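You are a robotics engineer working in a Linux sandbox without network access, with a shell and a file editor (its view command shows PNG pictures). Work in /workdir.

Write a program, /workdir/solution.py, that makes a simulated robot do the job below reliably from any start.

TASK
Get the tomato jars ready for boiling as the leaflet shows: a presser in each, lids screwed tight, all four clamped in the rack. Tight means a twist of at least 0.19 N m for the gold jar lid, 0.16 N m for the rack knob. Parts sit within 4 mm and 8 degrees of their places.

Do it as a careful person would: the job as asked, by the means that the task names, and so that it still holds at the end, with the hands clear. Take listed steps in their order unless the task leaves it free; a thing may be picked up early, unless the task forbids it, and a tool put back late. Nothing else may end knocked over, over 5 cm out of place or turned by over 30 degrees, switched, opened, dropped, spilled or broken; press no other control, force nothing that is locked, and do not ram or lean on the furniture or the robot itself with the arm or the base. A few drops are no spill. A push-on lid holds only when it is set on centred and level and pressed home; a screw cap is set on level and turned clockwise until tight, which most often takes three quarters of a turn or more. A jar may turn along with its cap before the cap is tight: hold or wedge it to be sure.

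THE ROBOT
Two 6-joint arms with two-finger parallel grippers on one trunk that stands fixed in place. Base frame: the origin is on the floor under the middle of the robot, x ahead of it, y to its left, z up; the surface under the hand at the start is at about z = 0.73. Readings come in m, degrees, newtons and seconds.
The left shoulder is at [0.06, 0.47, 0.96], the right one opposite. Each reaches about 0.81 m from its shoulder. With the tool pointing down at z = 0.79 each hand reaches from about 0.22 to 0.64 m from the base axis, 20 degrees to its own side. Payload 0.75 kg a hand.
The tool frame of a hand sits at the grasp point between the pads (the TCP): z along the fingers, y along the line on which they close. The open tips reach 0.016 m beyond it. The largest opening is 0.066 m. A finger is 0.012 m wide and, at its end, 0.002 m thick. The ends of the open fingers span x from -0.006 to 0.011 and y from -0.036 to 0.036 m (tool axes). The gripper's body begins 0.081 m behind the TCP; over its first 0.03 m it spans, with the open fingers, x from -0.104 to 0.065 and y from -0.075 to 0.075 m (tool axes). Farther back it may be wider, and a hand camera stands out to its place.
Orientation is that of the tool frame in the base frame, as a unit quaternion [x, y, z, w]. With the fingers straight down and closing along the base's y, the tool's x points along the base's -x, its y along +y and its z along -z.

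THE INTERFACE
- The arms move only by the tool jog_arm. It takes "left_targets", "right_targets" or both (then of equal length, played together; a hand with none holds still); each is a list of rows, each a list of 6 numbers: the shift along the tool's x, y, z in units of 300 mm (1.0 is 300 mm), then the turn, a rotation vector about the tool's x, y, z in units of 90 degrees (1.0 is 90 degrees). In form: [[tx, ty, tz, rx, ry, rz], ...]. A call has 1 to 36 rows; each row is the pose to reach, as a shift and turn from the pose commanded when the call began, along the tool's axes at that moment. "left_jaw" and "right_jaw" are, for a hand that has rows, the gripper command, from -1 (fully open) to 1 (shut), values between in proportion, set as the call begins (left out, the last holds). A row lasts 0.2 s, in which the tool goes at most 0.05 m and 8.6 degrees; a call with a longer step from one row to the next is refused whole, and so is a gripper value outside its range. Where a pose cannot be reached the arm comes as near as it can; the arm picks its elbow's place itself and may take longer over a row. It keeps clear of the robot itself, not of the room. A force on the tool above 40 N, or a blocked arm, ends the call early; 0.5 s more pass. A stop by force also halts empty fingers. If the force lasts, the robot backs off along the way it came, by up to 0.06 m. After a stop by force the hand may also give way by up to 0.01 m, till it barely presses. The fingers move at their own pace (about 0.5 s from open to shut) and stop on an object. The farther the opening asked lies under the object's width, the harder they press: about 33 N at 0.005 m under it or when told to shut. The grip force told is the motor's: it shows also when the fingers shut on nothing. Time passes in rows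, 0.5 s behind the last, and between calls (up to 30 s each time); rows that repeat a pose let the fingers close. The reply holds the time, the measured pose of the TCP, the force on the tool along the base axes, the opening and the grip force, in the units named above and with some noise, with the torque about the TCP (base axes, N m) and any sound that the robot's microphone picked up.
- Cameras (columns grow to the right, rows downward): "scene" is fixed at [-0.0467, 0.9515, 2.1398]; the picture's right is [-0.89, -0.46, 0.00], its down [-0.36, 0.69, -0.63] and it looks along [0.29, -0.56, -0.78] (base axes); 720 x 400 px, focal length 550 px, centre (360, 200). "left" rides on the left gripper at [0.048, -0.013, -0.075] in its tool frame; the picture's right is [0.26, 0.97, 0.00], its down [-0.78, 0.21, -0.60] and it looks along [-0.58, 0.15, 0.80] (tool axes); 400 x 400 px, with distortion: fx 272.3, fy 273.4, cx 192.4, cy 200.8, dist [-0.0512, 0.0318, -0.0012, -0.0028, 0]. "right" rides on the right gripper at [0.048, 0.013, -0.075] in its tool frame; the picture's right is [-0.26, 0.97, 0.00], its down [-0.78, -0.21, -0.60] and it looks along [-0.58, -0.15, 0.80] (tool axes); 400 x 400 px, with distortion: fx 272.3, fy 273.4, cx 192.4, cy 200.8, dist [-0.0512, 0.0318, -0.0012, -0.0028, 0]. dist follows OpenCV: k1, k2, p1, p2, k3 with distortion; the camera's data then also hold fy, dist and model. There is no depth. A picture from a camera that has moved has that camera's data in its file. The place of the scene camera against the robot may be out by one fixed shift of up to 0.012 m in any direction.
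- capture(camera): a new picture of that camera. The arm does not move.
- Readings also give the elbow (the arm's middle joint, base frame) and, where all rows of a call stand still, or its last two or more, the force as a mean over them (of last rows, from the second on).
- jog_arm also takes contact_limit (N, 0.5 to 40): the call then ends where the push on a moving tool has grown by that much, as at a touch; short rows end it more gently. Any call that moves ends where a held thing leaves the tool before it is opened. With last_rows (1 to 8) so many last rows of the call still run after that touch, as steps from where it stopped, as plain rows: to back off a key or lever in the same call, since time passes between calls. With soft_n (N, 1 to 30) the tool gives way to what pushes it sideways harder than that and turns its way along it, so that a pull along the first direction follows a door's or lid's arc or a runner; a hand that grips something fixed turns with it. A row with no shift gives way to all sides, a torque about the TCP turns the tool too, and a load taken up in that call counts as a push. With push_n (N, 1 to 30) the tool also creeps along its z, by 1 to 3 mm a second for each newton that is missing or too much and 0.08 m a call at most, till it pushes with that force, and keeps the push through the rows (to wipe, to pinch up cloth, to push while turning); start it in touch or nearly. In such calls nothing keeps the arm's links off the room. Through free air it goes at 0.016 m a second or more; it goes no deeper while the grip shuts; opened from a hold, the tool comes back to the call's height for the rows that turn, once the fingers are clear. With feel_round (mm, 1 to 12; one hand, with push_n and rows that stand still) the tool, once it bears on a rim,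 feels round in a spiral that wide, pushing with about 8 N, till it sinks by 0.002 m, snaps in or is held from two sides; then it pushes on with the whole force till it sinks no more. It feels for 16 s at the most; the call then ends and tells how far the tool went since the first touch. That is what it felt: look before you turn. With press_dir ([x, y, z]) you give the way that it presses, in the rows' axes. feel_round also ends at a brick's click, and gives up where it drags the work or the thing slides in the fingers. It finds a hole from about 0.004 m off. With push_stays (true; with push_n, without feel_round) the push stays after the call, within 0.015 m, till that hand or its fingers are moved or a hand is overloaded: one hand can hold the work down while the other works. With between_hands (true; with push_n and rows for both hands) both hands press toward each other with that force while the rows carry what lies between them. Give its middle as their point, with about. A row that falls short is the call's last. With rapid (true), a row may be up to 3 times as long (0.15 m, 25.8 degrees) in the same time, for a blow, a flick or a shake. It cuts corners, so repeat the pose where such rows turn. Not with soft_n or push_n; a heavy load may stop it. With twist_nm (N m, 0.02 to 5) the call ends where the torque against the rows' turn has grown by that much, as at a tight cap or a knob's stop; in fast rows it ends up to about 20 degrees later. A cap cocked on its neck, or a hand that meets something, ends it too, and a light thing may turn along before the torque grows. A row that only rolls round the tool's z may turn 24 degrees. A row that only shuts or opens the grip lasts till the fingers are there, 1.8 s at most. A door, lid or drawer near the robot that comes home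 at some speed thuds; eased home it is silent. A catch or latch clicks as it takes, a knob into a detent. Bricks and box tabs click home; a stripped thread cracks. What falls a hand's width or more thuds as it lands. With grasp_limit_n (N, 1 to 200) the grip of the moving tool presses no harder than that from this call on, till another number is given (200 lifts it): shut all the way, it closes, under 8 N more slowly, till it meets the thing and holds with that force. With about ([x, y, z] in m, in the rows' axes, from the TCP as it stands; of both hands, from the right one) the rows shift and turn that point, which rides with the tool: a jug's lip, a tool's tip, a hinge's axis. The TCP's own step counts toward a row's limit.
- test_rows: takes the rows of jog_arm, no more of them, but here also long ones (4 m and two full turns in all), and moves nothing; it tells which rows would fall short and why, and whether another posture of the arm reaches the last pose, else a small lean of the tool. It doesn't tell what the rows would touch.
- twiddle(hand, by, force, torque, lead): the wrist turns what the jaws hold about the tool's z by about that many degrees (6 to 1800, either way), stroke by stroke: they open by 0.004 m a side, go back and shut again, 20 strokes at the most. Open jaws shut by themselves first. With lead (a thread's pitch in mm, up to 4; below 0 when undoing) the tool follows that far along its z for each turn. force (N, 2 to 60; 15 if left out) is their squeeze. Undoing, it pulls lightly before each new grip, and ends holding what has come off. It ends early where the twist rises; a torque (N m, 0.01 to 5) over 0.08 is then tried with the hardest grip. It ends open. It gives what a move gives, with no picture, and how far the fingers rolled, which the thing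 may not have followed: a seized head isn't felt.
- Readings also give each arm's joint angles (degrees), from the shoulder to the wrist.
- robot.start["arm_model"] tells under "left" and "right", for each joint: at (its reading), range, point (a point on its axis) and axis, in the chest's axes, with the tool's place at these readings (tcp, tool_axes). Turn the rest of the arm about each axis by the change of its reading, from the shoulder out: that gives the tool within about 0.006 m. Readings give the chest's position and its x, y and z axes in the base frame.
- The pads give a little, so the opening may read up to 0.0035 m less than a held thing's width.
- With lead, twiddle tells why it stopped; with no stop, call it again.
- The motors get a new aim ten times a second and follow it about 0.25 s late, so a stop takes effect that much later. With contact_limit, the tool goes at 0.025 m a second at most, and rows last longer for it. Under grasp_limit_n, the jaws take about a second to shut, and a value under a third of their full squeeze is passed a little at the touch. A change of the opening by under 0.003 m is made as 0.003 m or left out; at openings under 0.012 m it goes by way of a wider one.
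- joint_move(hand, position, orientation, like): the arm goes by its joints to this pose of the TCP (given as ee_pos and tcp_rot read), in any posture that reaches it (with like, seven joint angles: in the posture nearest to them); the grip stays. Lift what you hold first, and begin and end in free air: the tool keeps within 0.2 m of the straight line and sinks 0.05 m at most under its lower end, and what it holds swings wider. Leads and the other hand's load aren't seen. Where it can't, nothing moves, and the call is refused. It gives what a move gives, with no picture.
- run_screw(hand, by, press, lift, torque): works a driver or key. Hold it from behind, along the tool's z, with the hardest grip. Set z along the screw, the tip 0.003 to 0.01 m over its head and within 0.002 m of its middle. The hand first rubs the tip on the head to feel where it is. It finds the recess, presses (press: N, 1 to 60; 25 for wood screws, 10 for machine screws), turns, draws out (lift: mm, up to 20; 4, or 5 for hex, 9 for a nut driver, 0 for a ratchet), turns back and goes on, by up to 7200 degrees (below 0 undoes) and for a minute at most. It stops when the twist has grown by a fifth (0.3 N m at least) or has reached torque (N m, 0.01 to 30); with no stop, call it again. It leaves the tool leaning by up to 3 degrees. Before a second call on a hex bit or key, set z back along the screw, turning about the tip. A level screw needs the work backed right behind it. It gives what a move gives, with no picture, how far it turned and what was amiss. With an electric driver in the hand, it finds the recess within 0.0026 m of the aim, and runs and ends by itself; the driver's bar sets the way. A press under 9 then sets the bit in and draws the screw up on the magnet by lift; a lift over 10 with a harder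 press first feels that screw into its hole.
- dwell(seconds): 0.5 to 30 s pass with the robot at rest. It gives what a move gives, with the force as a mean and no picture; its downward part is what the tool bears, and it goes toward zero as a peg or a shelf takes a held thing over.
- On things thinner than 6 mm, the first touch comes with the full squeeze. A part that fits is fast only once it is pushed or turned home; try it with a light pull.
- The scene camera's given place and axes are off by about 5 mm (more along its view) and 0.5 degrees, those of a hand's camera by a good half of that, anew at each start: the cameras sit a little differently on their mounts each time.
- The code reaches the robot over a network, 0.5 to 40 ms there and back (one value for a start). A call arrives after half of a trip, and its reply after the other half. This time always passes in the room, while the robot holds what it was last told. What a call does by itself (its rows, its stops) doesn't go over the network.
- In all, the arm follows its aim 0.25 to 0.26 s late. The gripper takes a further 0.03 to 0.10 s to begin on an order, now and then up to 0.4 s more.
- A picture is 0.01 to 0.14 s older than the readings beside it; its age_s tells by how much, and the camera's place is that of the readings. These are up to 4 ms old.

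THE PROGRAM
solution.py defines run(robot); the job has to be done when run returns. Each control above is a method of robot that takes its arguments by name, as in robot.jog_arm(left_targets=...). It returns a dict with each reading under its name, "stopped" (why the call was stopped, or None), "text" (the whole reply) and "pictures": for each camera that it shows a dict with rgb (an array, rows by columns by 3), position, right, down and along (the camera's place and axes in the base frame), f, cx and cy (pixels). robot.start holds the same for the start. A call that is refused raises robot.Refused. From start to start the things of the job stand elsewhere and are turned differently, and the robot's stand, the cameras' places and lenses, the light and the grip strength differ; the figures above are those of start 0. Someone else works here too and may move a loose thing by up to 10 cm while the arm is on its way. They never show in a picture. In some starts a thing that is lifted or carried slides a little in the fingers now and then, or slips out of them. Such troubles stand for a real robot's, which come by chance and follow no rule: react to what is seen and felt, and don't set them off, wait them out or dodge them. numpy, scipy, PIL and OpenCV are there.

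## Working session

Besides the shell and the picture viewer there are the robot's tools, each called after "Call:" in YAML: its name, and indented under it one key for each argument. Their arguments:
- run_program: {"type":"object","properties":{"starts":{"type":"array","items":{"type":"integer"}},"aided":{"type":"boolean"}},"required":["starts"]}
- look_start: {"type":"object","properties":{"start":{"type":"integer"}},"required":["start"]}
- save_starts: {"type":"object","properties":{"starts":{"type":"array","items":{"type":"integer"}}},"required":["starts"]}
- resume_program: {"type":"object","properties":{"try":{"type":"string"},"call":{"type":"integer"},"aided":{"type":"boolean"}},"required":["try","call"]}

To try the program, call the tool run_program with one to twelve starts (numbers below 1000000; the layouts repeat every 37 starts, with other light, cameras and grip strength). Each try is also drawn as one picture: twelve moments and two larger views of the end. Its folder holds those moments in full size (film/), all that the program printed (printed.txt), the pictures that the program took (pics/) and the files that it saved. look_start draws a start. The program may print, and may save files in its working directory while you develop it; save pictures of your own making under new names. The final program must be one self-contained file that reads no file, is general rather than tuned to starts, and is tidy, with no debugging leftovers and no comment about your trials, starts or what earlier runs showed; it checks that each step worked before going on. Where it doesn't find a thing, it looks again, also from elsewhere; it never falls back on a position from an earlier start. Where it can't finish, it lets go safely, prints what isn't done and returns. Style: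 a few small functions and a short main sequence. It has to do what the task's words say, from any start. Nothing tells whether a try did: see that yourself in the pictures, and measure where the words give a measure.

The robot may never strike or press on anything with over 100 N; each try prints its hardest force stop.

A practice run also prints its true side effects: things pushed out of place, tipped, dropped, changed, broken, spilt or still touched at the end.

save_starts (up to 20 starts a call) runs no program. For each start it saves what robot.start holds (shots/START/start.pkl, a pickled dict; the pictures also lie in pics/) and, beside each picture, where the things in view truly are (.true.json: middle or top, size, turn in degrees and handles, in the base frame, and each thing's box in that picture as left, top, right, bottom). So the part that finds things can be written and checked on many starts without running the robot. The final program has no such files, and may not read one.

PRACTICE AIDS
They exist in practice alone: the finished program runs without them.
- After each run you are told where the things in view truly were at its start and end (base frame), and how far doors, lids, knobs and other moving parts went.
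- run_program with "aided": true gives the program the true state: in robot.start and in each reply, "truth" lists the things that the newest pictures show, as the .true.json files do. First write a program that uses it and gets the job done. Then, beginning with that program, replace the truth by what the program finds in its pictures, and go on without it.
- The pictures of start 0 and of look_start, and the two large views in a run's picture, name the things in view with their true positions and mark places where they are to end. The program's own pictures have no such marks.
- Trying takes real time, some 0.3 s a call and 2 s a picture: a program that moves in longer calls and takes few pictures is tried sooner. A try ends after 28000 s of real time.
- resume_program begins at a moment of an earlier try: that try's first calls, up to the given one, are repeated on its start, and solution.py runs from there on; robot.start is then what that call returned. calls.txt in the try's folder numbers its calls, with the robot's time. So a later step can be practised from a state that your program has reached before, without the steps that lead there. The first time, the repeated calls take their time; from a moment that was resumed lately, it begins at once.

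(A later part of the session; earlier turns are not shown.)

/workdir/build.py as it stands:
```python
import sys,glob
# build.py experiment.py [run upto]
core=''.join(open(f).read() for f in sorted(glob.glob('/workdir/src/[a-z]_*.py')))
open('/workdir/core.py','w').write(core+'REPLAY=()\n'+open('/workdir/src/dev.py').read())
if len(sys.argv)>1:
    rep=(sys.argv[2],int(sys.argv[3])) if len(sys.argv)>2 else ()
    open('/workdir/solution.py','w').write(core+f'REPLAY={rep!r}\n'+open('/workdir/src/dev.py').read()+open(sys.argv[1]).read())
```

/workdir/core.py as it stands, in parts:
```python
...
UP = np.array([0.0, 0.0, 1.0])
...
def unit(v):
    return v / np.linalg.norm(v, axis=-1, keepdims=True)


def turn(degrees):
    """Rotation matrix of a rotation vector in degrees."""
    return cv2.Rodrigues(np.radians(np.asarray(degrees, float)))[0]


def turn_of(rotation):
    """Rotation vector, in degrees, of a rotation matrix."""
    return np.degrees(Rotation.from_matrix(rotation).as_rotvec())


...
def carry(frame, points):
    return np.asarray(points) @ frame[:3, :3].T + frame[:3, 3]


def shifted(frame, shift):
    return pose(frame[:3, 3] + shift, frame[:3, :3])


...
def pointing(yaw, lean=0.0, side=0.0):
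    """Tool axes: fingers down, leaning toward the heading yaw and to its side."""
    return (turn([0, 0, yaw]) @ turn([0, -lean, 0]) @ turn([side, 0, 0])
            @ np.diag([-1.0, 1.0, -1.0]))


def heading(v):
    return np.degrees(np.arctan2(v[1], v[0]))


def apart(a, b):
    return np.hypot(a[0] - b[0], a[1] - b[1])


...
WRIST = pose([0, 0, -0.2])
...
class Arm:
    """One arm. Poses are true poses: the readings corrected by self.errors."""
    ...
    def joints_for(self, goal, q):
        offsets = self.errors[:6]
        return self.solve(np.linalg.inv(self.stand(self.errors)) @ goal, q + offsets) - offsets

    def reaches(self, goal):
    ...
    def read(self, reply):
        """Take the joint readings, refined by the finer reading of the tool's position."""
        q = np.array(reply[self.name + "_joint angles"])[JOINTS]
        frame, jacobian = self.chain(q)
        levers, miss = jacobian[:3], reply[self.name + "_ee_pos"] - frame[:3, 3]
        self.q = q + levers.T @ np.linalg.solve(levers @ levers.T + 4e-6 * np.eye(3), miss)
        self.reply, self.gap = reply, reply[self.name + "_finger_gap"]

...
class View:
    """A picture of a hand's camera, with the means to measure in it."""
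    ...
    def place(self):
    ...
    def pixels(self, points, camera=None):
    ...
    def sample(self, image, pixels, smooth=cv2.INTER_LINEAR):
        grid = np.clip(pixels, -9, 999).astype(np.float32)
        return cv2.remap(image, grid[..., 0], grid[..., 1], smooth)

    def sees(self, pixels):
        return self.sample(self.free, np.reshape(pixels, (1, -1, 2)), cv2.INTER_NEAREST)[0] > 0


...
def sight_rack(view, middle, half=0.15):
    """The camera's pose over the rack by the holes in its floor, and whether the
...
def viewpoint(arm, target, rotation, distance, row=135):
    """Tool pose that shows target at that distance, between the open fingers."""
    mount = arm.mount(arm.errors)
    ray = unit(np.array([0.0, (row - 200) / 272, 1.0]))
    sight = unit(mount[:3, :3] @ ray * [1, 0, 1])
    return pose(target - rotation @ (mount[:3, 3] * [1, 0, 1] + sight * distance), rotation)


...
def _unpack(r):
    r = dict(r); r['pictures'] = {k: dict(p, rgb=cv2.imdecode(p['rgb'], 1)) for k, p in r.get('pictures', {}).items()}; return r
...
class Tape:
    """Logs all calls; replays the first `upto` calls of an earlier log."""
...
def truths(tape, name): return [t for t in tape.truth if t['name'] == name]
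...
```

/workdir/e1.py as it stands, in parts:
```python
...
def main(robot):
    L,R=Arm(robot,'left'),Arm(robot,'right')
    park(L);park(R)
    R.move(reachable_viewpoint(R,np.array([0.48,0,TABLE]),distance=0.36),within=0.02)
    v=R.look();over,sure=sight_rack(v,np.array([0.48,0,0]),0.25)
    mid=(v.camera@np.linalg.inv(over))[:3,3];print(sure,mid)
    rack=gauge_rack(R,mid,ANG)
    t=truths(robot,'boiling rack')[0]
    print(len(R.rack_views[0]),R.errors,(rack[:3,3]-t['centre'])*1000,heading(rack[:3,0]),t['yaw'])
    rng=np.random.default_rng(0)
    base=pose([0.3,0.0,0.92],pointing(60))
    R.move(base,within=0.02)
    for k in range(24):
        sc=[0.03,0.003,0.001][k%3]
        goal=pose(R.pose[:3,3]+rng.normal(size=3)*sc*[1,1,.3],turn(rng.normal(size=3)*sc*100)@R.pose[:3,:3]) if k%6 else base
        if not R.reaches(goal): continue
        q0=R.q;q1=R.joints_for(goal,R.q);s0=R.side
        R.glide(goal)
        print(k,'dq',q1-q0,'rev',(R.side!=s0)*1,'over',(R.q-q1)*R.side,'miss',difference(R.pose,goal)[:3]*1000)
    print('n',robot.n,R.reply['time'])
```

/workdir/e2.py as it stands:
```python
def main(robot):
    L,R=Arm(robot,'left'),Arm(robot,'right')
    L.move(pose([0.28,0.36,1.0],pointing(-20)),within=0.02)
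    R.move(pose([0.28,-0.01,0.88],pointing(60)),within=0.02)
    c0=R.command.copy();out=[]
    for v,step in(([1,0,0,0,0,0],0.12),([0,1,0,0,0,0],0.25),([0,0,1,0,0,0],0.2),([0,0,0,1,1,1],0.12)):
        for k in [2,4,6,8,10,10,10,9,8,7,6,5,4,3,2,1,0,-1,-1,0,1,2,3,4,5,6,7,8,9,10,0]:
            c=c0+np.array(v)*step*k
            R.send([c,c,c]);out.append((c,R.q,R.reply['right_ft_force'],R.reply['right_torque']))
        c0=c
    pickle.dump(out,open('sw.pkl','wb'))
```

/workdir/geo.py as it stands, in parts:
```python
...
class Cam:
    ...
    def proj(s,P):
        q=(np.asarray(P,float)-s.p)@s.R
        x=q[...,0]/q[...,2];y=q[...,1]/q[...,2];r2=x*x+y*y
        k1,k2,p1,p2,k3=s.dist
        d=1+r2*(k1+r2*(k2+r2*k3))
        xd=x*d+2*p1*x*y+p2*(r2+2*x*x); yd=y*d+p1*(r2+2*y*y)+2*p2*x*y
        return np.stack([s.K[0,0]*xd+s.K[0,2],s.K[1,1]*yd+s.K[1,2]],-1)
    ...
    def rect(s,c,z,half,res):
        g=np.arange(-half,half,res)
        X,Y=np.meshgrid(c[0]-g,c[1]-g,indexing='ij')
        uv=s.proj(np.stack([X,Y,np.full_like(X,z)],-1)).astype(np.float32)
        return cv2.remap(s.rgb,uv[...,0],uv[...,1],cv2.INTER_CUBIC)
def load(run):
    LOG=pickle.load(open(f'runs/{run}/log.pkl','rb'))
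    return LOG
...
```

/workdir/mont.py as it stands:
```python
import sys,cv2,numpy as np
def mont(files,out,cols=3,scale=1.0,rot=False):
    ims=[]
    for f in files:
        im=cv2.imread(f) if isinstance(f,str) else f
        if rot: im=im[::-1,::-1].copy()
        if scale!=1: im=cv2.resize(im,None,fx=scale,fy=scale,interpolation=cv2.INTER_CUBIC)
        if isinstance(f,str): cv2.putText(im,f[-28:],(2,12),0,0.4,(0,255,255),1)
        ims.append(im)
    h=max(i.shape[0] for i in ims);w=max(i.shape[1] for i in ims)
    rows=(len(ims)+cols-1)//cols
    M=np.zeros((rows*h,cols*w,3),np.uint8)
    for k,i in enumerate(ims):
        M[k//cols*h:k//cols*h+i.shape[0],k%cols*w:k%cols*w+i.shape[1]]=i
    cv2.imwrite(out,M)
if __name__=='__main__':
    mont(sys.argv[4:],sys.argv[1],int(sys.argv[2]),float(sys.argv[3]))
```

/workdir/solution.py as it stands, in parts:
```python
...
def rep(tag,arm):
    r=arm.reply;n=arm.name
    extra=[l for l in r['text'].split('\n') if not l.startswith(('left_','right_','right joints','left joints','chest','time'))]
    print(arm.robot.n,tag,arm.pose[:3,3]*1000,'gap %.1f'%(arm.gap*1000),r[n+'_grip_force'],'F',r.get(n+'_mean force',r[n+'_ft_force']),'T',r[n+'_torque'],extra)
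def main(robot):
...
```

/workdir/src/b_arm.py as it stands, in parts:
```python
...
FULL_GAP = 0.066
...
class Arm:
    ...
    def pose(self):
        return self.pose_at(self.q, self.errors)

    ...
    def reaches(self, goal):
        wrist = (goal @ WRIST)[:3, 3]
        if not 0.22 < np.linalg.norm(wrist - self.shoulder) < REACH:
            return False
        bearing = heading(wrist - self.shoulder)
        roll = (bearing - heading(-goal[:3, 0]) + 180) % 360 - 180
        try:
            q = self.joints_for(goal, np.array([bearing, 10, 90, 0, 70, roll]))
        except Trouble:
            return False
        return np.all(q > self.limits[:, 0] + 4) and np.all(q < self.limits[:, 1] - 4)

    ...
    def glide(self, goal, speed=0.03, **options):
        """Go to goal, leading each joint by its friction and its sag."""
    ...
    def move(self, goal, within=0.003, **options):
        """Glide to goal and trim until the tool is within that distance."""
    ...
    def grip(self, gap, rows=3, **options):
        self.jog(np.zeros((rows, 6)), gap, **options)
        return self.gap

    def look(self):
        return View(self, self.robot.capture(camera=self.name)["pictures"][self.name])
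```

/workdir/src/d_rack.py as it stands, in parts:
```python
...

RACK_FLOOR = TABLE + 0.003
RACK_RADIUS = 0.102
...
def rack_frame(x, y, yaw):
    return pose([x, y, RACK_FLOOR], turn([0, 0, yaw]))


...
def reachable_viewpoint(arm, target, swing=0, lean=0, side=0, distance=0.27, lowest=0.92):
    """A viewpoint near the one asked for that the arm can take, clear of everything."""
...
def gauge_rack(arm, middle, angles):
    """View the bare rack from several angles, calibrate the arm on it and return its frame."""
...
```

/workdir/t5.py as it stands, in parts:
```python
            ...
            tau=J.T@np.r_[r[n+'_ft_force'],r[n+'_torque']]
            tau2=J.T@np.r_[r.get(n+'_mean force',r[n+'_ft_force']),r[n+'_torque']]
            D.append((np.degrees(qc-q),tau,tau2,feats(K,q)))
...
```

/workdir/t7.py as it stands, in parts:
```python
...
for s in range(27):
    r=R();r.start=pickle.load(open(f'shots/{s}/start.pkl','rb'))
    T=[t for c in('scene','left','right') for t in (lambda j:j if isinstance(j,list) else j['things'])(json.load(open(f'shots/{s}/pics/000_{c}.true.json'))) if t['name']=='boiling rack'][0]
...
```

View /workdir/runs/009_start0/film.png

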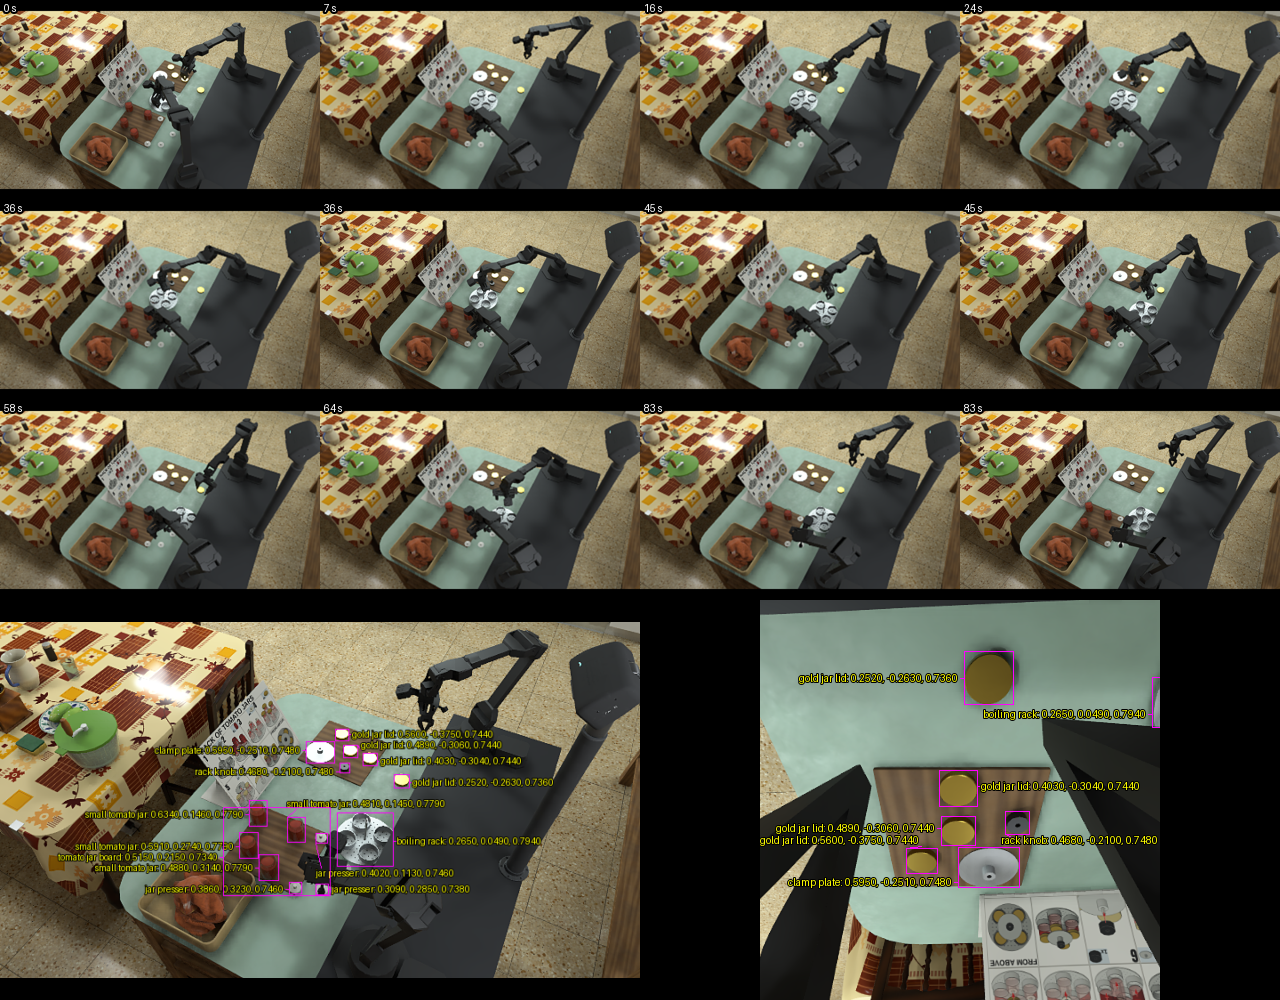

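```bash
cd /workdir && cat > t8.py <<'EOF'
from core import *
t=Tape(None,'009_start0');L=Arm(t,'left')
for i in(45,47):
    r=_unpack(t.old[i][2]);L.read(t.old[i-1][2]);v=View(L,r['pictures']['left'])
    for half in(.15,.25):
        over,sure=sight_rack(v,np.array([.281,-.005,0]),half);print(sure,over is not None and (v.camera@np.linalg.inv(over)).round(3))
EOF
python t8.py; python mont.py v/a.png 2 1 runs/009_start0/pics/04[57]_left.png
```

```text
Traceback (most recent call last):
  File "/workdir/t8.py", line 4, in <module>
    r=_unpack(t.old[i][2]);L.read(t.old[i-1][2]);v=View(L,r['pictures']['left'])
      ^^^^^^^
NameError: name '_unpack' is not defined
[ WARN:0@0.007] global loadsave.cpp:275 findDecoder imread_('runs/009_start0/pics/04[57]_left.png'): can't open/read file: check file path/integrity
Traceback (most recent call last):
  File "/workdir/mont.py", line 17, in <module>
    mont(sys.argv[4:],sys.argv[1],int(sys.argv[2]),float(sys.argv[3]))
    ~~~~^^^^^^^^^^^^^^^^^^^^^^^^^^^^^^^^^^^^^^^^^^^^^^^^^^^^^^^^^^^^^^
  File "/workdir/mont.py", line 10, in mont
    h=max(i.shape[0] for i in ims);w=max(i.shape[1] for i in ims)
  File "/workdir/mont.py", line 10, in <genexpr>
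    h=max(i.shape[0] for i in ims);w=max(i.shape[1] for i in ims)
          ^^^^^^^
AttributeError: 'NoneType' object has no attribute 'shape'
```

View /workdir/v/a.png

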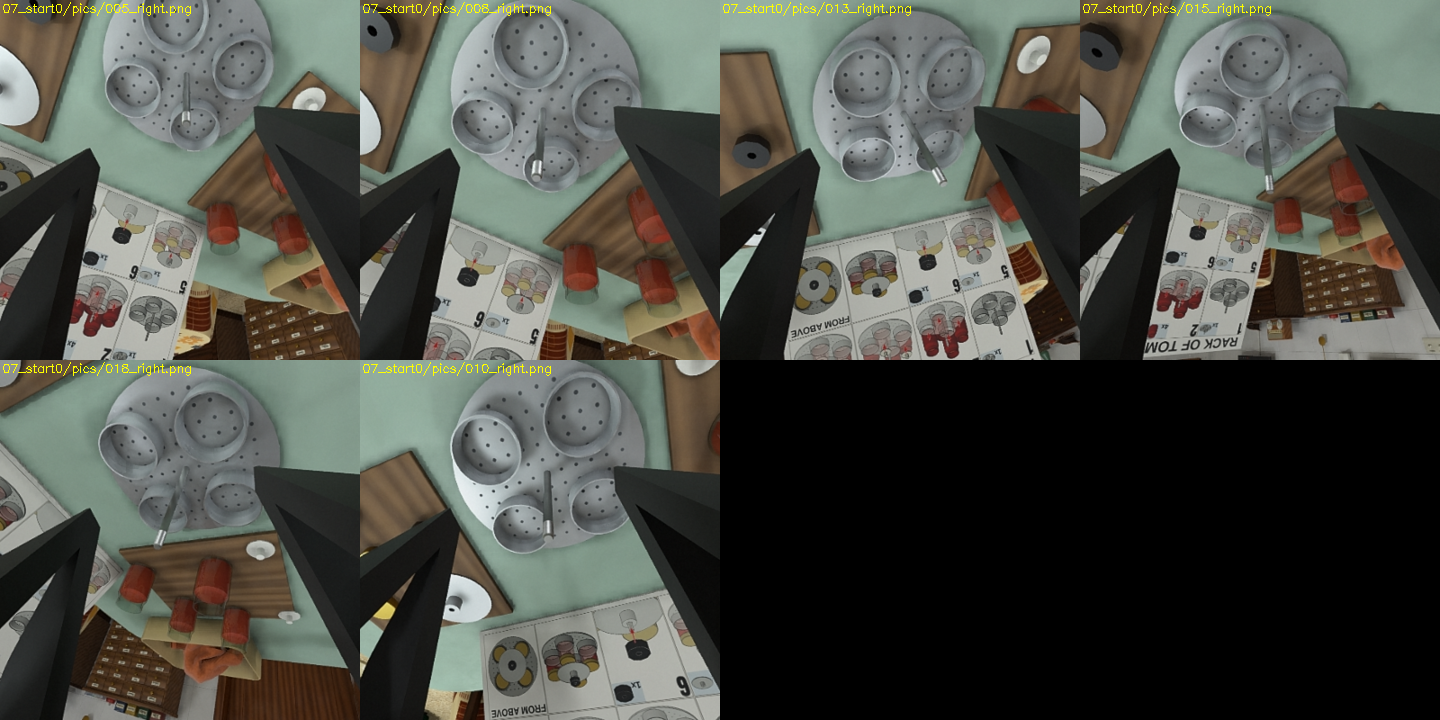

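```bash
cd /workdir && sed -i 's/_unpack/unpack/g; s/_pack(/pack(/g' src/dev.py t8.py && python build.py && python t8.py; ls runs/009_start0/pics | tail -5
```

```text
True [[ 0.99  0.15  0.04  0.26]
 [-0.15  0.99 -0.01  0.06]
 [-0.04 -0.    1.    0.74]
 [ 0.    0.    0.    1.  ]]
True [[ 0.99  0.15  0.04  0.26]
 [-0.15  0.99 -0.    0.06]
 [-0.04 -0.    1.    0.74]
 [ 0.    0.    0.    1.  ]]
False [[ 0.99  0.16  0.04  0.26]
 [-0.16  0.99  0.01  0.05]
 [-0.03 -0.02  1.    0.74]
 [ 0.    0.    0.    1.  ]]
True [[ 0.99  0.16  0.04  0.26]
 [-0.17  0.99  0.02  0.05]
 [-0.03 -0.02  1.    0.74]
 [ 0.    0.    0.    1.  ]]
051_right.png
055_left.json
055_left.png
058_left.json
058_left.png
```

```bash
cd /workdir && cat > t8.py <<'EOF'
from core import *
t=Tape(None,'009_start0');L=Arm(t,'left')
print(L.limits.T)
tg=np.array([.26,.06,.74])
for ang in [(0,0,0),(-60,-15,0),(-35,10,15),(0,20,0),(35,10,-15),(60,-15,0),(0,-25,0)]:
    b=heading(tg-L.shoulder);g=viewpoint(L,tg,pointing(b+ang[0],*ang[1:]),0.29);w=(g@WRIST)[:3,3]
    bb=heading(w-L.shoulder);roll=(bb-heading(-g[:3,0])+180)%360-180
    print(ang,g[:3,3],L.reaches(g),L.joints_for(g,np.array([bb,10,90,0,70,roll])),bb,roll)
EOF
python t8.py
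```

```text
[[-175. -104.    2. -175. -105. -175.]
 [ 175.   70.  178.  175.  126.  175.]]
(0, 0, 0) [0.23 0.12 0.93] True [ 63.98  10.74 101.07  -0.    68.24  -0.05] -63.99665415548856 0.0
(-60, -15, 0) [0.27 0.07 0.94] False [ 68.2   26.13  76.95 -12.44  85.62 306.06] -68.20450915556295 55.7921449999256
(-35, 10, 15) [0.23 0.16 0.91] False [ 65.88  -3.69 126.17 -10.91  41.58 335.33] -65.89532417016892 33.10132998531964
(0, 20, 0) [0.21 0.17 0.9 ] True [ 63.98  -7.26 133.7    0.    33.61  -0.06] -63.99665415548857 0.0
(35, 10, -15) [0.2  0.15 0.91] True [ 62.08  -3.7  126.19  10.92  41.57  24.56] -62.0979841408082 -33.10132998531964
(60, -15, 0) [0.25 0.06 0.94] True [59.79 26.1  77.   12.44 85.6  53.84] -59.78879915541417 -55.79214499992561
(0, -25, 0) [0.27 0.04 0.94] True [ 63.99  48.77  39.48  -0.   116.81  -0.05] -63.99665415548856 0.0
```

```bash
cd /workdir && python - <<'EOF'
s=open('src/b_arm.py').read()
s=s.replace('''        try:
            q = self.joints_for(goal, np.array([bearing, 10, 90, 0, 70, roll]))''','''        mirror = self.axes[0, 2]
        try:
            q = self.joints_for(goal, np.array([mirror * bearing, 10, 90, 0, 70, mirror * roll]))''')
open('src/b_arm.py','w').write(s)
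EOF
cat > e3.py <<'EOF'
def park(arm):
    s=1 if arm.name=='left' else -1
    arm.move(pose([0.28,0.36*s,1.0],pointing(-20*s)),within=0.02)
ANG=[(0,0,0),(-60,-15,0),(-35,10,15),(0,20,0),(35,10,-15),(60,-15,0),(0,-25,0)]
def T(robot,name,cam='scene'):
    robot.capture(camera=cam); return truths(robot,name)
def align(arm,rack,t):
    yaw=heading(rack[:3,0]);yaw+=(t['yaw']-yaw+45)%90-45
    arm.frame=rack_frame(*t['centre'][:2],yaw)@np.linalg.inv(rack)@arm.frame
def rep(tag,arm):
    r=arm.reply;n=arm.name
    extra=[l for l in r['text'].split('\n') if not l.startswith(('left_','right_','right joints','left joints','chest','time'))]
    print(arm.robot.n,tag,arm.pose[:3,3]*1000,'gap %.1f'%(arm.gap*1000),r[n+'_grip_force'],'F',r.get(n+'_mean force',r[n+'_ft_force']),'T',r[n+'_torque'],extra)
def brief(ts): return [(t['centre'],t['yaw'],t['tilt']) for t in ts]
def upright(arm,p,extra=0.04,yaw=None):
    b=heading(p-arm.shoulder) if yaw is None else yaw
    for lean in range(0,60,2):
        g=pose(p,pointing(b,lean))
        if arm.reaches(g) and arm.reaches(shifted(g,[0,0,extra])): return g
def setup(robot):
    L,R=Arm(robot,'left'),Arm(robot,'right')
    park(L);park(R)
    t=T(robot,'boiling rack')[0];mid=np.array([*t['centre'][:2],RACK_FLOOR])
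    for A in(L,R):
        rack=gauge_rack(A,mid,ANG);align(A,rack,t);print(A.errors)
        if A is L: park(L)
    g=upright(R,mid+[0,0,0.095]);rot=g[:3,:3]
    R.move(shifted(g,-rot[:,2]*0.08),within=0.003)
    R.move(g,within=0.0015,speed=0.015);R.grip(0)
    R.move(shifted(g,[0,0,0.02]),speed=0.01)
    spot=np.array([0.28,-0.008,RACK_FLOOR]);g2=shifted(g,spot-mid)
    R.move(shifted(g2,[0,0,0.02]),speed=0.02)
    R.glide(shifted(g2,[0,0,-0.003]),speed=0.005)
    R.grip(FULL_GAP)
    R.move(shifted(g2,-rot[:,2]*0.1),within=0.02)
    for A in(R,L):
        for a in ANG[:1]+ANG[3:4]+ANG[5:]:
            t=truths(robot,'boiling rack')[0];mid=np.array([*t['centre'][:2],RACK_FLOOR])
            A.move(reachable_viewpoint(A,mid,*a),within=0.02);v=A.look();over,sure=sight_rack(v,mid)
            t=truths(robot,'boiling rack')[0];k=v.camera@np.linalg.inv(over)
            print(A.name,sure,(k[:3,3]-[*t['centre'][:2],RACK_FLOOR])*1000,turn_of(k[:3,:3]),t['yaw'])
        if A is R: park(R)
    print('n',robot.n,t)
    return L,R
EOF
cat e3.py > e4.py; echo "def main(robot): setup(robot)" >> e4.py; python build.py e4.py
```

```text
(no output)
```

Call:
run_program:
  starts: [0]
  aided: true

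```text
start 0: the program ran to its end; ended at 115 s after 58 calls; force stops 0; side effects: none; picture: runs/010_start0/film.png
truly, at the start (base frame, m): boiling rack middle [0.456, -0.041, 0.794], turned -93.0 degrees; small tomato jar middle [0.481, 0.145, 0.779], turned -45.0 degrees; jar presser middle [0.402, 0.113, 0.746], turned -90.0 degrees; small tomato jar middle [0.591, 0.274, 0.779], turned 78.0 degrees; jar presser middle [0.309, 0.285, 0.738], turned 3.0 degrees; small tomato jar middle [0.634, 0.146, 0.779], turned 171.0 degrees; jar presser middle [0.386, 0.323, 0.746], turned -42.0 degrees; small tomato jar middle [0.488, 0.314, 0.779], turned -77.0 degrees; jar presser middle [0.275, 0.18, 0.738], turned -7.0 degrees; clamp plate middle [0.595, -0.251, 0.748], turned -92.0 degrees; gold jar lid middle [0.403, -0.304, 0.744], turned 41.0 degrees; gold jar lid middle [0.252, -0.263, 0.736], turned 178.0 degrees; gold jar lid middle [0.56, -0.375, 0.744], turned 90.0 degrees; gold jar lid middle [0.489, -0.306, 0.744], turned -92.0 degrees; rack knob middle [0.468, -0.21, 0.748], turned -93.0 degrees; tomato jar board middle [0.515, 0.215, 0.734], turned -90.0 degrees
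truly, at the end (base frame, m): boiling rack middle [0.283, -0.005, 0.794], turned -92.0 degrees; small tomato jar middle [0.481, 0.145, 0.779], turned -45.0 degrees; jar presser middle [0.402, 0.113, 0.746], turned -90.0 degrees; small tomato jar middle [0.591, 0.274, 0.779], turned 78.0 degrees; jar presser middle [0.309, 0.285, 0.738], turned 3.0 degrees; small tomato jar middle [0.634, 0.146, 0.779], turned 171.0 degrees; jar presser middle [0.386, 0.323, 0.746], turned -42.0 degrees; small tomato jar middle [0.488, 0.314, 0.779], turned -77.0 degrees; jar presser middle [0.275, 0.18, 0.738], turned -7.0 degrees; clamp plate middle [0.595, -0.251, 0.748], turned -92.0 degrees; gold jar lid middle [0.403, -0.304, 0.744], turned 41.0 degrees; gold jar lid middle [0.252, -0.263, 0.736], turned 178.0 degrees; gold jar lid middle [0.56, -0.375, 0.744], turned 90.0 degrees; gold jar lid middle [0.489, -0.306, 0.744], turned -92.0 degrees; rack knob middle [0.468, -0.21, 0.748], turned -93.0 degrees; jar lid board middle [0.514, -0.302, 0.734], turned -92.0 degrees
[ 0.02  0.83 -0.72 -1.2  -1.07 -0.69  0.88  0.64  1.42 -0.49 -0.39 -0.14 -4.27  0.2  -0.52]
[ 0.03  0.24 -0.21 -4.36 -0.43  4.46 -0.31 -0.97  2.26 -0.1  -0.25  0.06 -5.19 -0.09 -0.1 ]
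right False [111.75  10.87   0.84] [ 0.29 -0.43 -2.26] -92.0
right True [-0.58  0.02 -0.02] [-0.03  0.02 -2.27] -92.0
right True [-0.12 -0.18  0.34] [ 0.19  0.03 -2.33] -92.0
right True [-0.3   0.15  0.02] [ 0.17 -0.18 -2.3 ] -92.0
left True [-0.71 -0.75  0.57] [-0.02  0.05 -2.33] -92.0
left True [-0.71 -0.56 -0.03] [-0.   -0.   -2.28] -92.0
left True [-0.81 -0.93  0.46] [-0.08 -0.17 -2.37] -92.0
left True [-1.09 -0.79  0.13] [-0.14 -0.14 -2.33] -92.0
n 58 {'name': 'boiling rack', 'centre': [0.283, -0.005, 0.794], 'size': [0.204, 0.204, 0.127], 'yaw': -92.0, 'tilt': 0, 'foot_top_z': [0.73, 0.857]}
```

```bash
cd /workdir && cat > dv.py <<'EOF'
from core import *
import core,mont
def show(ims,out='v/a.png',cols=3,scale=1):
    mont.mont([np.ascontiguousarray(i[...,::-1]) if i.ndim==3 else np.dstack([i]*3) for i in ims],out,cols,scale)
def replay(run,exp,upto=10**9,fn='main',quiet=True):
    """re-run an experiment on its log; returns all Views (call number, view, truth)"""
    import io,contextlib
    views=[];old=Arm.look
    def look(s):
        v=old(s);v.n=s.robot.n;v.truth=s.robot.truth;views.append(v);return v
    Arm.look=look
    g=dict(vars(core));exec(open(exp).read(),g);t=Tape(None,run,upto)
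    with contextlib.redirect_stdout(io.StringIO() if quiet else __import__('sys').stdout):
        try: g[fn](t)
        except TapeEnd as e: print(e)
    Arm.look=old
    return views
def circle(c,r,n=60,axis=UP):
    a=np.linspace(0,2*np.pi,n,endpoint=False);u=unit(np.cross(axis,[0,1,0.]));w=np.cross(axis,u)
    return np.asarray(c)+r*(np.cos(a)[:,None]*u+np.sin(a)[:,None]*w)
def draw(v,curves,k=2,box=None,cam=None,col=(255,255,0),gain=1):
    im=cv2.resize(np.clip(v.rgb*float(gain),0,255).astype(np.uint8),None,fx=k,fy=k,interpolation=cv2.INTER_CUBIC)
    for c in curves:
        for u in v.pixels(c,cam):
            if np.abs(u).max()<2000: cv2.circle(im,tuple(np.int32(np.round((u+.5)*k-.5))),0 if k<3 else 1,col,-1)
    if box is not None:
        u=np.int32(np.clip(v.pixels(np.array(box[0],float),cam),box[1],400-box[1]))
        im=im[(u[1]-box[1])*k:(u[1]+box[1])*k,(u[0]-box[1])*k:(u[0]+box[1])*k]
    return im
EOF
cat > t9.py <<'EOF'
from dv import *
V=replay('010_start0','e4.py')
ims=[]
for v in (V[-5],V[-7]):
    v.place();over,s=sight_rack(v,np.array([.283,-.005,0]))
    cs=[circle([0,0,0],0.102)]
    for a,b in((1,1),(1,-1),(-1,1),(-1,-1)):
        cs+=[circle([a*.046,b*.046,0.025],0.031,30)]
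    cs+=[circle([0,0,0.124],0.004,12)]
    ims.append(draw(v,cs,3,([0,0,0.02],120),over))
show(ims,cols=2)
EOF
python t9.py
```

```text
(no output)
```

View /workdir/v/a.png

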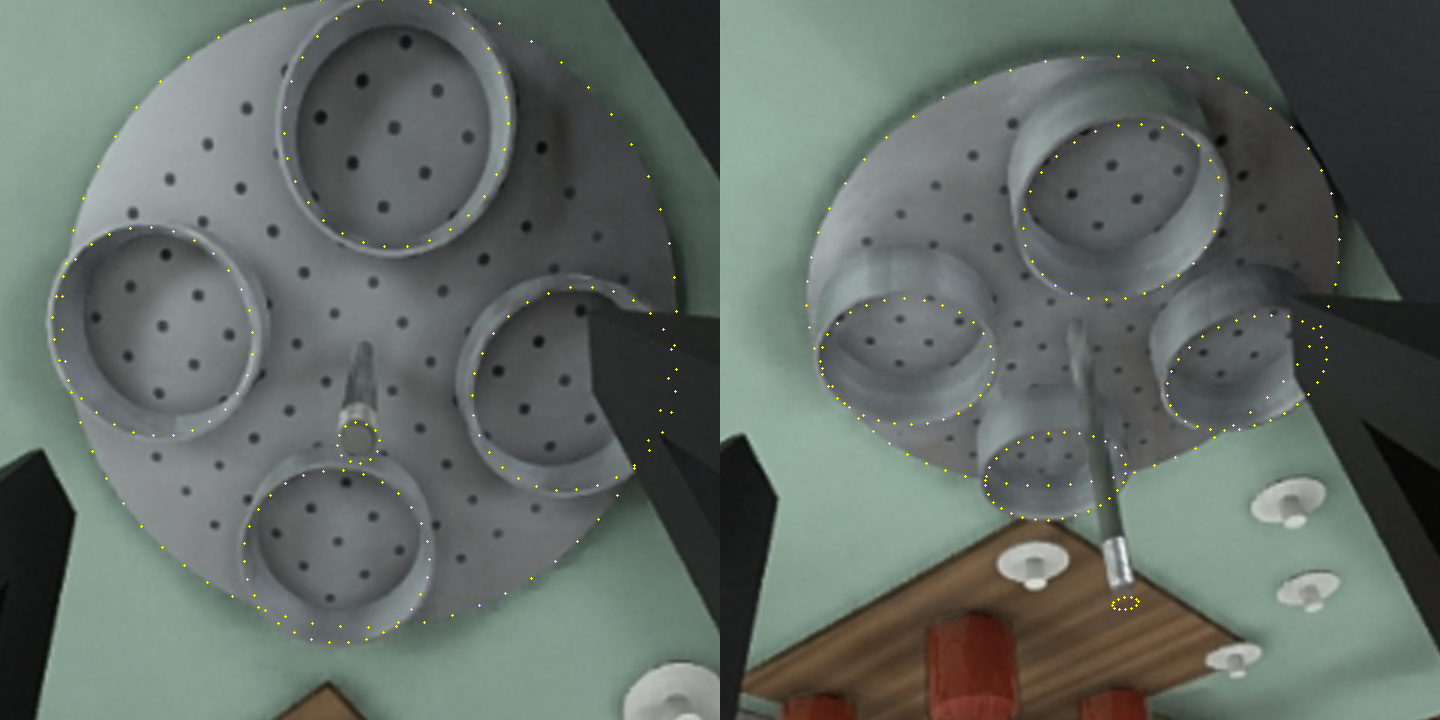

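```bash
cd /workdir && cat > t9.py <<'EOF'
from dv import *
import json
V=replay('010_start0','e4.py')
D=[]
for v in V:
    v.place();t=[t for t in v.truth if t['name']=='boiling rack'][0];over,s=sight_rack(v,np.array(t['centre']))
    if s: D.append((v,over,cv2.GaussianBlur(v.rgb.mean(2).astype(np.float32),(0,0),0.6)))
def prof(d,h,rs):
    out=[]
    for v,over,g in D:
        P=np.array([np.concatenate([circle([a*d,b*d,h],r,40) for a,b in((1,1),(1,-1),(-1,1),(-1,-1))]) for r in rs])
        u=v.pixels(P,over);ok=v.sees(u[len(rs)//2]);out.append(v.sample(g,u,cv2.INTER_CUBIC)[:,ok])
    return np.concatenate(out,1).mean(1)
rs=np.arange(0.027,0.037,0.00025);res=[]
for d in np.arange(0.045,0.0481,0.00025):
    for h in np.arange(0.022,0.030,0.0005):
        p=prof(d,h,rs);res.append((np.abs(np.diff(p,2)).max(),d,h))
res.sort(reverse=True);print(np.array(res[:4])*[1,1000,1000]);print(np.c_[rs*1000,prof(*res[0][1:],rs)].T)
rs=np.arange(0.098,0.106,0.0005)
for z in(0,):
    print(np.c_[rs*1000,np.concatenate([(lambda u:v.sample(v.rgb[...,1].astype(np.float32)-v.rgb[...,2],u)[:,v.sees(u[8])])(v.pixels(np.array([circle([0,0,z],r,90) for r in rs]),over)) for v,over,g in D],1).mean(1)].T)
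# table edge
from geo import Cam
for s in range(27):
    S=pickle.load(open(f'shots/{s}/start.pkl','rb'));c=Cam(S['pictures']['scene'])
    xs=np.arange(0.05,0.35,0.002);ys=np.arange(-0.25,0.25,0.01)
    P=np.stack(np.broadcast_arrays(xs[:,None],ys[None],0.73),-1);u=c.proj(P).astype(np.float32)
    im=cv2.remap(c.rgb,u[...,0],u[...,1],cv2.INTER_LINEAR).astype(float);g=(im[...,1]-im[...,0]>8)&(im[...,1]>70)
    e=np.array([xs[np.argmax(k)] if k.any() else np.nan for k in g.T])
    print(s,'%.3f'%np.nanpercentile(e,25),end=' | ')
EOF
python t9.py
```

```text
[[ 2.07 46.   23.5 ]
 [ 2.06 46.   24.  ]
 [ 1.94 46.25 23.5 ]
 [ 1.93 46.25 24.  ]]
[[ 27.    27.25  27.5   27.75  28.    28.25  28.5   28.75  29.    29.25  29.5   29.75  30.    30.25  30.5   30.75  31.    31.25  31.5   31.75  32.    32.25  32.5   32.75  33.    33.25  33.5   33.75
   34.    34.25  34.5   34.75  35.    35.25  35.5   35.75  36.    36.25  36.5   36.75]
 [107.45 107.49 107.56 107.65 107.76 107.89 108.02 108.17 108.36 108.63 109.02 109.64 110.59 111.95 113.85 116.42 119.87 124.3  129.55 135.18 140.56 145.   147.8  148.56 147.25 144.23 140.12 135.75
  131.76 128.61 126.39 125.   124.23 123.89 123.81 123.85 123.96 124.12 124.29 124.45]]
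[[ 98.    98.5   99.    99.5  100.   100.5  101.   101.5  102.   102.5  103.   103.5  104.   104.5  105.   105.5 ]
 [ -1.69  -1.65  -1.57  -1.42  -1.16  -0.69   0.09   1.19   2.52   3.85   4.99   5.82   6.41   6.83   7.15   7.43]]
0 0.194 | 1 0.180 | 2 0.164 | 3 0.214 | 4 0.156 | 5 0.200 | 6 0.180 | 7 0.182 | 8 0.202 | 9 0.190 | 10 0.172 | 11 0.226 | 12 0.196 | 13 0.184 | 14 0.168 | 15 0.190 | 16 0.172 | 17 0.184 | 18 0.170 | 19 0.206 | 20 0.204 | 21 0.206 | 22 0.188 | 23 0.210 | 24 0.192 | 25 0.190 | 26 0.178 | 
```

```bash
cd /workdir && cat > t10.py <<'EOF'
from dv import *
V=replay('010_start0','e4.py')
for v in V[-8:]:
    v.place()
    xs=np.arange(0.05,0.25,0.001);ys=np.arange(-0.25,0.25,0.02)
    P=np.stack(np.broadcast_arrays(xs[:,None],ys[None],0.73),-1);u=v.pixels(P)
    im=v.sample(v.rgb,u).astype(float);ok=v.sample(v.free,u,0)>0;g=(im[...,1]-im[...,0]>8)&(im[...,1]>70)
    e=[xs[np.argmax(k)] if k.any() and o[max(np.argmax(k)-5,0)] else np.nan for k,o in zip(g.T,ok.T)]
    print(v.camera[:3,3],np.round(np.array(e)*1000))
from geo import Cam
ims=[]
for s in(1,3,5,11,20,23,2,14):
    S=pickle.load(open(f'shots/{s}/start.pkl','rb'));c=Cam(S['pictures']['scene']);print(s,c.p)
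    im=c.rect([0.35,0],0.73,0.35,0.002)
    for x in(0.15,0.2): cv2.line(im,(170,int((0.7-x)/.002)),(180,int((0.7-x)/.002)),(255,255,0))
    ims.append(im)
show(ims,cols=4)
EOF
python t10.py
```

```text
[ 0.37 -0.11  1.  ] [nan nan nan nan nan nan nan nan nan nan nan nan nan nan nan nan nan nan nan nan nan nan nan nan nan]
[ 0.17 -0.2   0.98] [ nan  nan  nan  nan  nan  nan  nan  nan  nan 180. 180.  nan 217.  nan 243. 180.  nan  nan  nan  nan  nan  nan  nan  nan  nan]
[ 0.29 -0.04  1.01] [ nan  nan  nan  nan  nan  nan 160. 160. 160.  nan  nan  nan  nan  nan  nan 160. 160. 160. 159. 159. 159. 159. 159. 159. 159.]
[ 0.26 -0.03  1.01] [ nan  nan  nan  nan  nan  nan  nan  nan  nan  nan  nan 166. 166. 165. 165. 165.  nan  nan  nan  nan  nan  nan  nan  nan  nan]
[0.22 0.09 1.  ] [ nan  nan  nan  nan  nan  nan  nan  nan  nan 169. 170. 169. 169. 169. 170. 206. 221. 249.  nan  nan  nan  nan  nan  nan  nan]
[0.17 0.19 0.98] [ nan  nan  nan  nan  nan  nan  nan 245. 244.  nan 177. 177. 181. 182. 188. 177.  nan  nan  nan  nan  nan  nan  nan  nan  nan]
[ 0.25 -0.01  1.01] [ nan  nan  nan  nan  nan  nan  nan  nan  nan  nan  nan  nan  nan  nan  nan  nan 166. 166. 166. 166. 165. 165.  nan  nan  nan]
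[0.25 0.02 1.01] [ nan  nan  nan  nan  nan  nan  nan  nan  nan 165. 165. 165. 165. 165. 165. 202. 212.  nan  nan  nan  nan  nan  nan  nan  nan]
1 [0.32 0.68 1.49]
3 [-0.2  -0.72  2.27]
5 [-0.02  0.9   1.95]
11 [-0.26 -0.64  1.78]
20 [ 0.03 -0.8   1.41]
23 [-0.01 -1.01  1.51]
2 [0.34 0.54 1.56]
14 [ 0.22 -0.75  1.48]
```

View /workdir/v/a.png

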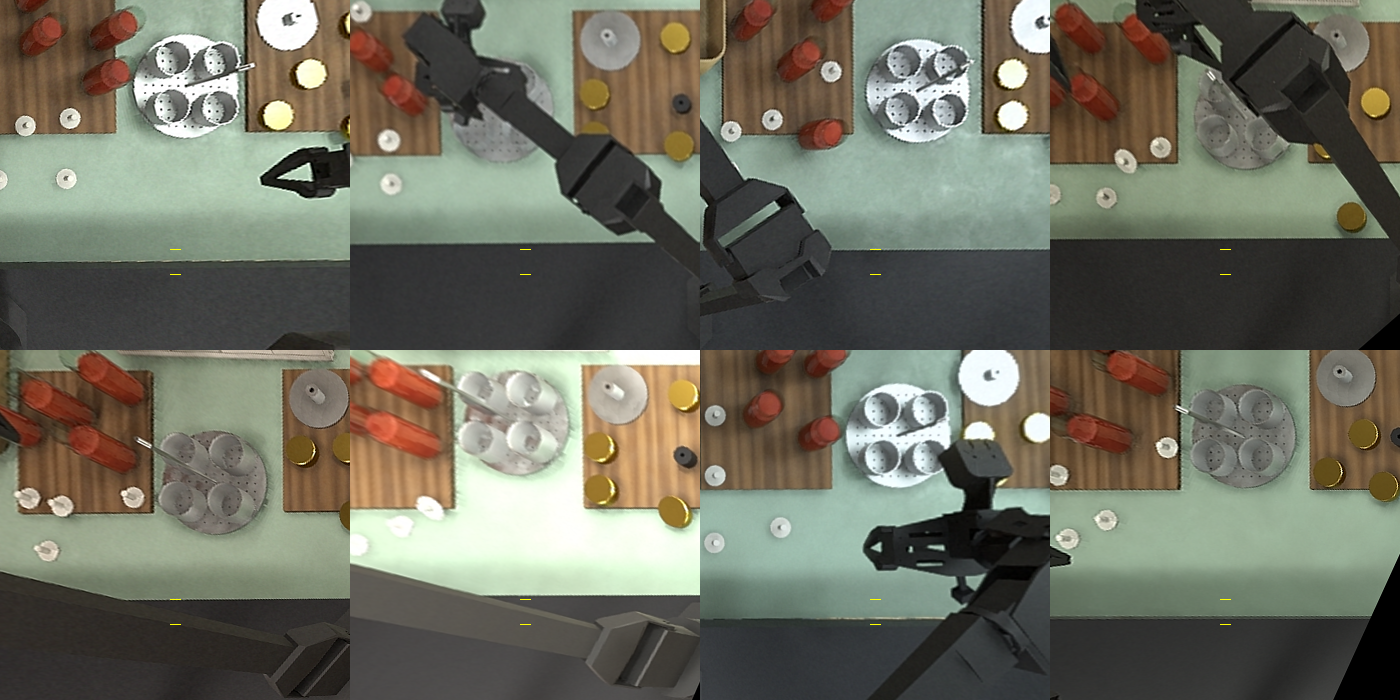

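```bash
cd /workdir && sed -i 's/^RACK_FLOOR = TABLE + 0.003/RACK_FLOOR = TABLE + 0.008/' src/d_rack.py && cat >> e3.py <<'EOF'
def save_state(robot,L,R):
    pickle.dump([{k:v for k,v in a.__dict__.items() if k not in('robot','rack_views','finger_edges','reply')} for a in(L,R)],open(f'state_{robot.n+getattr(main,"base",0)}.pkl','wb'))
def load_state(robot,run,n):
    out=[];main.base=n
    for d in pickle.load(open(f'/workdir/runs/{run}/state_{n}.pkl','rb')):
        a=Arm.__new__(Arm);a.__dict__.update(d);a.robot=robot;a.rack_views=[];a.finger_edges=[];out.append(a)
    return out
def cups(t):
    f=rack_frame(*t['centre'][:2],(t['yaw']+45)%90-45+0.0)
    return carry(f,np.array([[1,-1,0],[-1,-1,0],[1,1,0],[-1,1,0]])*0.046)
def near(ts,p): return min(ts,key=lambda t:np.linalg.norm(np.array(t['centre'])-p))
EOF
cat e3.py > e5.py; cat >> e5.py <<'EOF'
def main(robot):
    L,R=setup(robot);save_state(robot,L,R)
    park(L)
    jars=sorted(T(robot,'small tomato jar'),key=lambda t:apart(t['centre'],L.shoulder))
    rack=truths(robot,'boiling rack')[0];C=cups(rack)
    for k,(j,cup) in enumerate(zip(jars,C)):
        c=np.array(j['centre']);p=c+[0,0,0.041-0.012]
        g=upright(L,p);print('lean',np.degrees(np.arccos(-g[2,2])))
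        L.move(shifted(g,[0,0,0.09])if L.reaches(shifted(g,[0,0,0.09])) else shifted(g,-g[:3,2]*0.09),within=0.004);L.look()
        L.move(shifted(g,[0,0,0.04]),within=0.0015);L.look()
        L.move(g,within=0.002,speed=0.012);rep('at',L);L.look()
        L.grip(0);rep('grip',L);L.look()
        held=np.linalg.inv(L.pose)@pose(c-[0,0,0.041])
        up=pose([0.42,0.24,0.93],g[:3,:3])
        L.move(shifted(g,[0,0,0.03]),within=0.01);rep('lift',L);L.look()
        L.move(shifted(g,-g[:3,2]*0.0+[-0.03,0.01,0.11]),within=0.01)
        yaw=heading(np.array(rack['centre'])-cup)
        b=heading(cup-L.shoulder)
        if k<2: yaw=b+(yaw-b+90)%180-90
        else: yaw=b+np.clip((yaw-b+180)%360-180,-50,50)
        D=turn([0,0,yaw-heading(-g[:3,0])])
        d=pose(cup,D)@np.linalg.inv(held)
        top=shifted(d,[0,0,0.06])
        L.move(shifted(top,[0,0,0.06]) if L.reaches(shifted(top,[0,0,0.06])) else shifted(top,[0,0.02,0.06]),within=0.01);L.look()
        L.move(shifted(d,[0,0,0.032]),within=0.0012);rep('over',L);L.look()
        print(brief([near(truths(robot,'small tomato jar'),cup)]),cup*1000)
        L.glide(shifted(d,[0,0,-0.004]),speed=0.008);rep('down',L);print('expected',d[:3,3]*1000)
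        L.grip(FULL_GAP);rep('open',L);L.look()
        L.move(shifted(d,[0,0,0.045]),within=0.01);L.look()
        L.move(shifted(d,[0,0.02,0.11]),within=0.01);L.look()
        print(brief([near(truths(robot,'small tomato jar'),cup)]))
    save_state(robot,L,R)
EOF
python build.py e5.py
```

```text
(no output)
```

Call:
run_program:
  starts: [0]
  aided: true

```text
start 0: the program ran to its end; ended at 84 s after 44 calls; force stops 0; side effects: none; picture: runs/011_start0/film.png
truly, at the start (base frame, m): boiling rack middle [0.456, -0.041, 0.794], turned -93.0 degrees; small tomato jar middle [0.481, 0.145, 0.779], turned -45.0 degrees; jar presser middle [0.402, 0.113, 0.746], turned -90.0 degrees; small tomato jar middle [0.591, 0.274, 0.779], turned 78.0 degrees; jar presser middle [0.309, 0.285, 0.738], turned 3.0 degrees; small tomato jar middle [0.634, 0.146, 0.779], turned 171.0 degrees; jar presser middle [0.386, 0.323, 0.746], turned -42.0 degrees; small tomato jar middle [0.488, 0.314, 0.779], turned -77.0 degrees; jar presser middle [0.275, 0.18, 0.738], turned -7.0 degrees; clamp plate middle [0.595, -0.251, 0.748], turned -92.0 degrees; gold jar lid middle [0.403, -0.304, 0.744], turned 41.0 degrees; gold jar lid middle [0.252, -0.263, 0.736], turned 178.0 degrees; gold jar lid middle [0.56, -0.375, 0.744], turned 90.0 degrees; gold jar lid middle [0.489, -0.306, 0.744], turned -92.0 degrees; rack knob middle [0.468, -0.21, 0.748], turned -93.0 degrees; tomato jar board middle [0.515, 0.215, 0.734], turned -90.0 degrees
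truly, at the end (base frame, m): boiling rack middle [0.282, -0.005, 0.794], turned -93.0 degrees; small tomato jar middle [0.481, 0.145, 0.779], turned -45.0 degrees; jar presser middle [0.402, 0.113, 0.746], turned -90.0 degrees; small tomato jar middle [0.591, 0.274, 0.779], turned 78.0 degrees; jar presser middle [0.309, 0.285, 0.738], turned 3.0 degrees; small tomato jar middle [0.634, 0.146, 0.779], turned 171.0 degrees; jar presser middle [0.386, 0.323, 0.746], turned -42.0 degrees; small tomato jar middle [0.488, 0.314, 0.779], turned -77.0 degrees; jar presser middle [0.275, 0.18, 0.738], turned -7.0 degrees; clamp plate middle [0.595, -0.251, 0.748], turned -92.0 degrees; gold jar lid middle [0.403, -0.304, 0.744], turned 41.0 degrees; gold jar lid middle [0.252, -0.263, 0.736], turned 178.0 degrees; gold jar lid middle [0.56, -0.375, 0.744], turned 90.0 degrees; gold jar lid middle [0.489, -0.306, 0.744], turned -92.0 degrees; rack knob middle [0.468, -0.21, 0.748], turned -93.0 degrees; jar lid board middle [0.514, -0.302, 0.734], turned -92.0 degrees
[ 0.    0.71 -0.72 -1.23 -0.96 -0.7   0.94  0.66  1.48 -0.48 -0.45 -0.14 -0.45  0.25 -0.49]
[-0.04  0.3  -0.2  -4.43 -0.45  4.39 -0.29 -0.87  2.34 -0.06 -0.28  0.09  0.65  0.   -0.06]
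Traceback (most recent call last):
ValueError: not enough values to unpack (expected 2, got 0)

During handling of the above exception, another exception occurred:

Traceback (most recent call last):
  File "solution.py", line 540, in run
    try: main(tape)
         ~~~~^^^^^^
  File "solution.py", line 599, in main
    L,R=setup(robot);save_state(robot,L,R)
        ~~~~~^^^^^^^
  File "solution.py", line 582, in setup
    t=truths(robot,'boiling rack')[0];k=v.camera@np.linalg.inv(over)
                                                 ~~~~~~~~~~~~~^^^^^^
numpy.linalg.LinAlgError: 0-dimensional array given. Array must be at least two-dimensional
```

```bash
cd /workdir && python - <<'EOF'
for f in('e3.py','e5.py'):
    s=open(f).read()
    a=s.index("    for A in(R,L):\n");b=s.index("    print('n',robot.n,t)")
    s=s[:a]+"    park(R)\n"+s[b:]
    open(f,'w').write(s)
EOF
python build.py e5.py 011_start0 42; tail -3 runs/011_start0/calls.txt
```

```text
42 81.2 s jog_arm
43 83.7 s jog_arm
44 83.8 s capture
```

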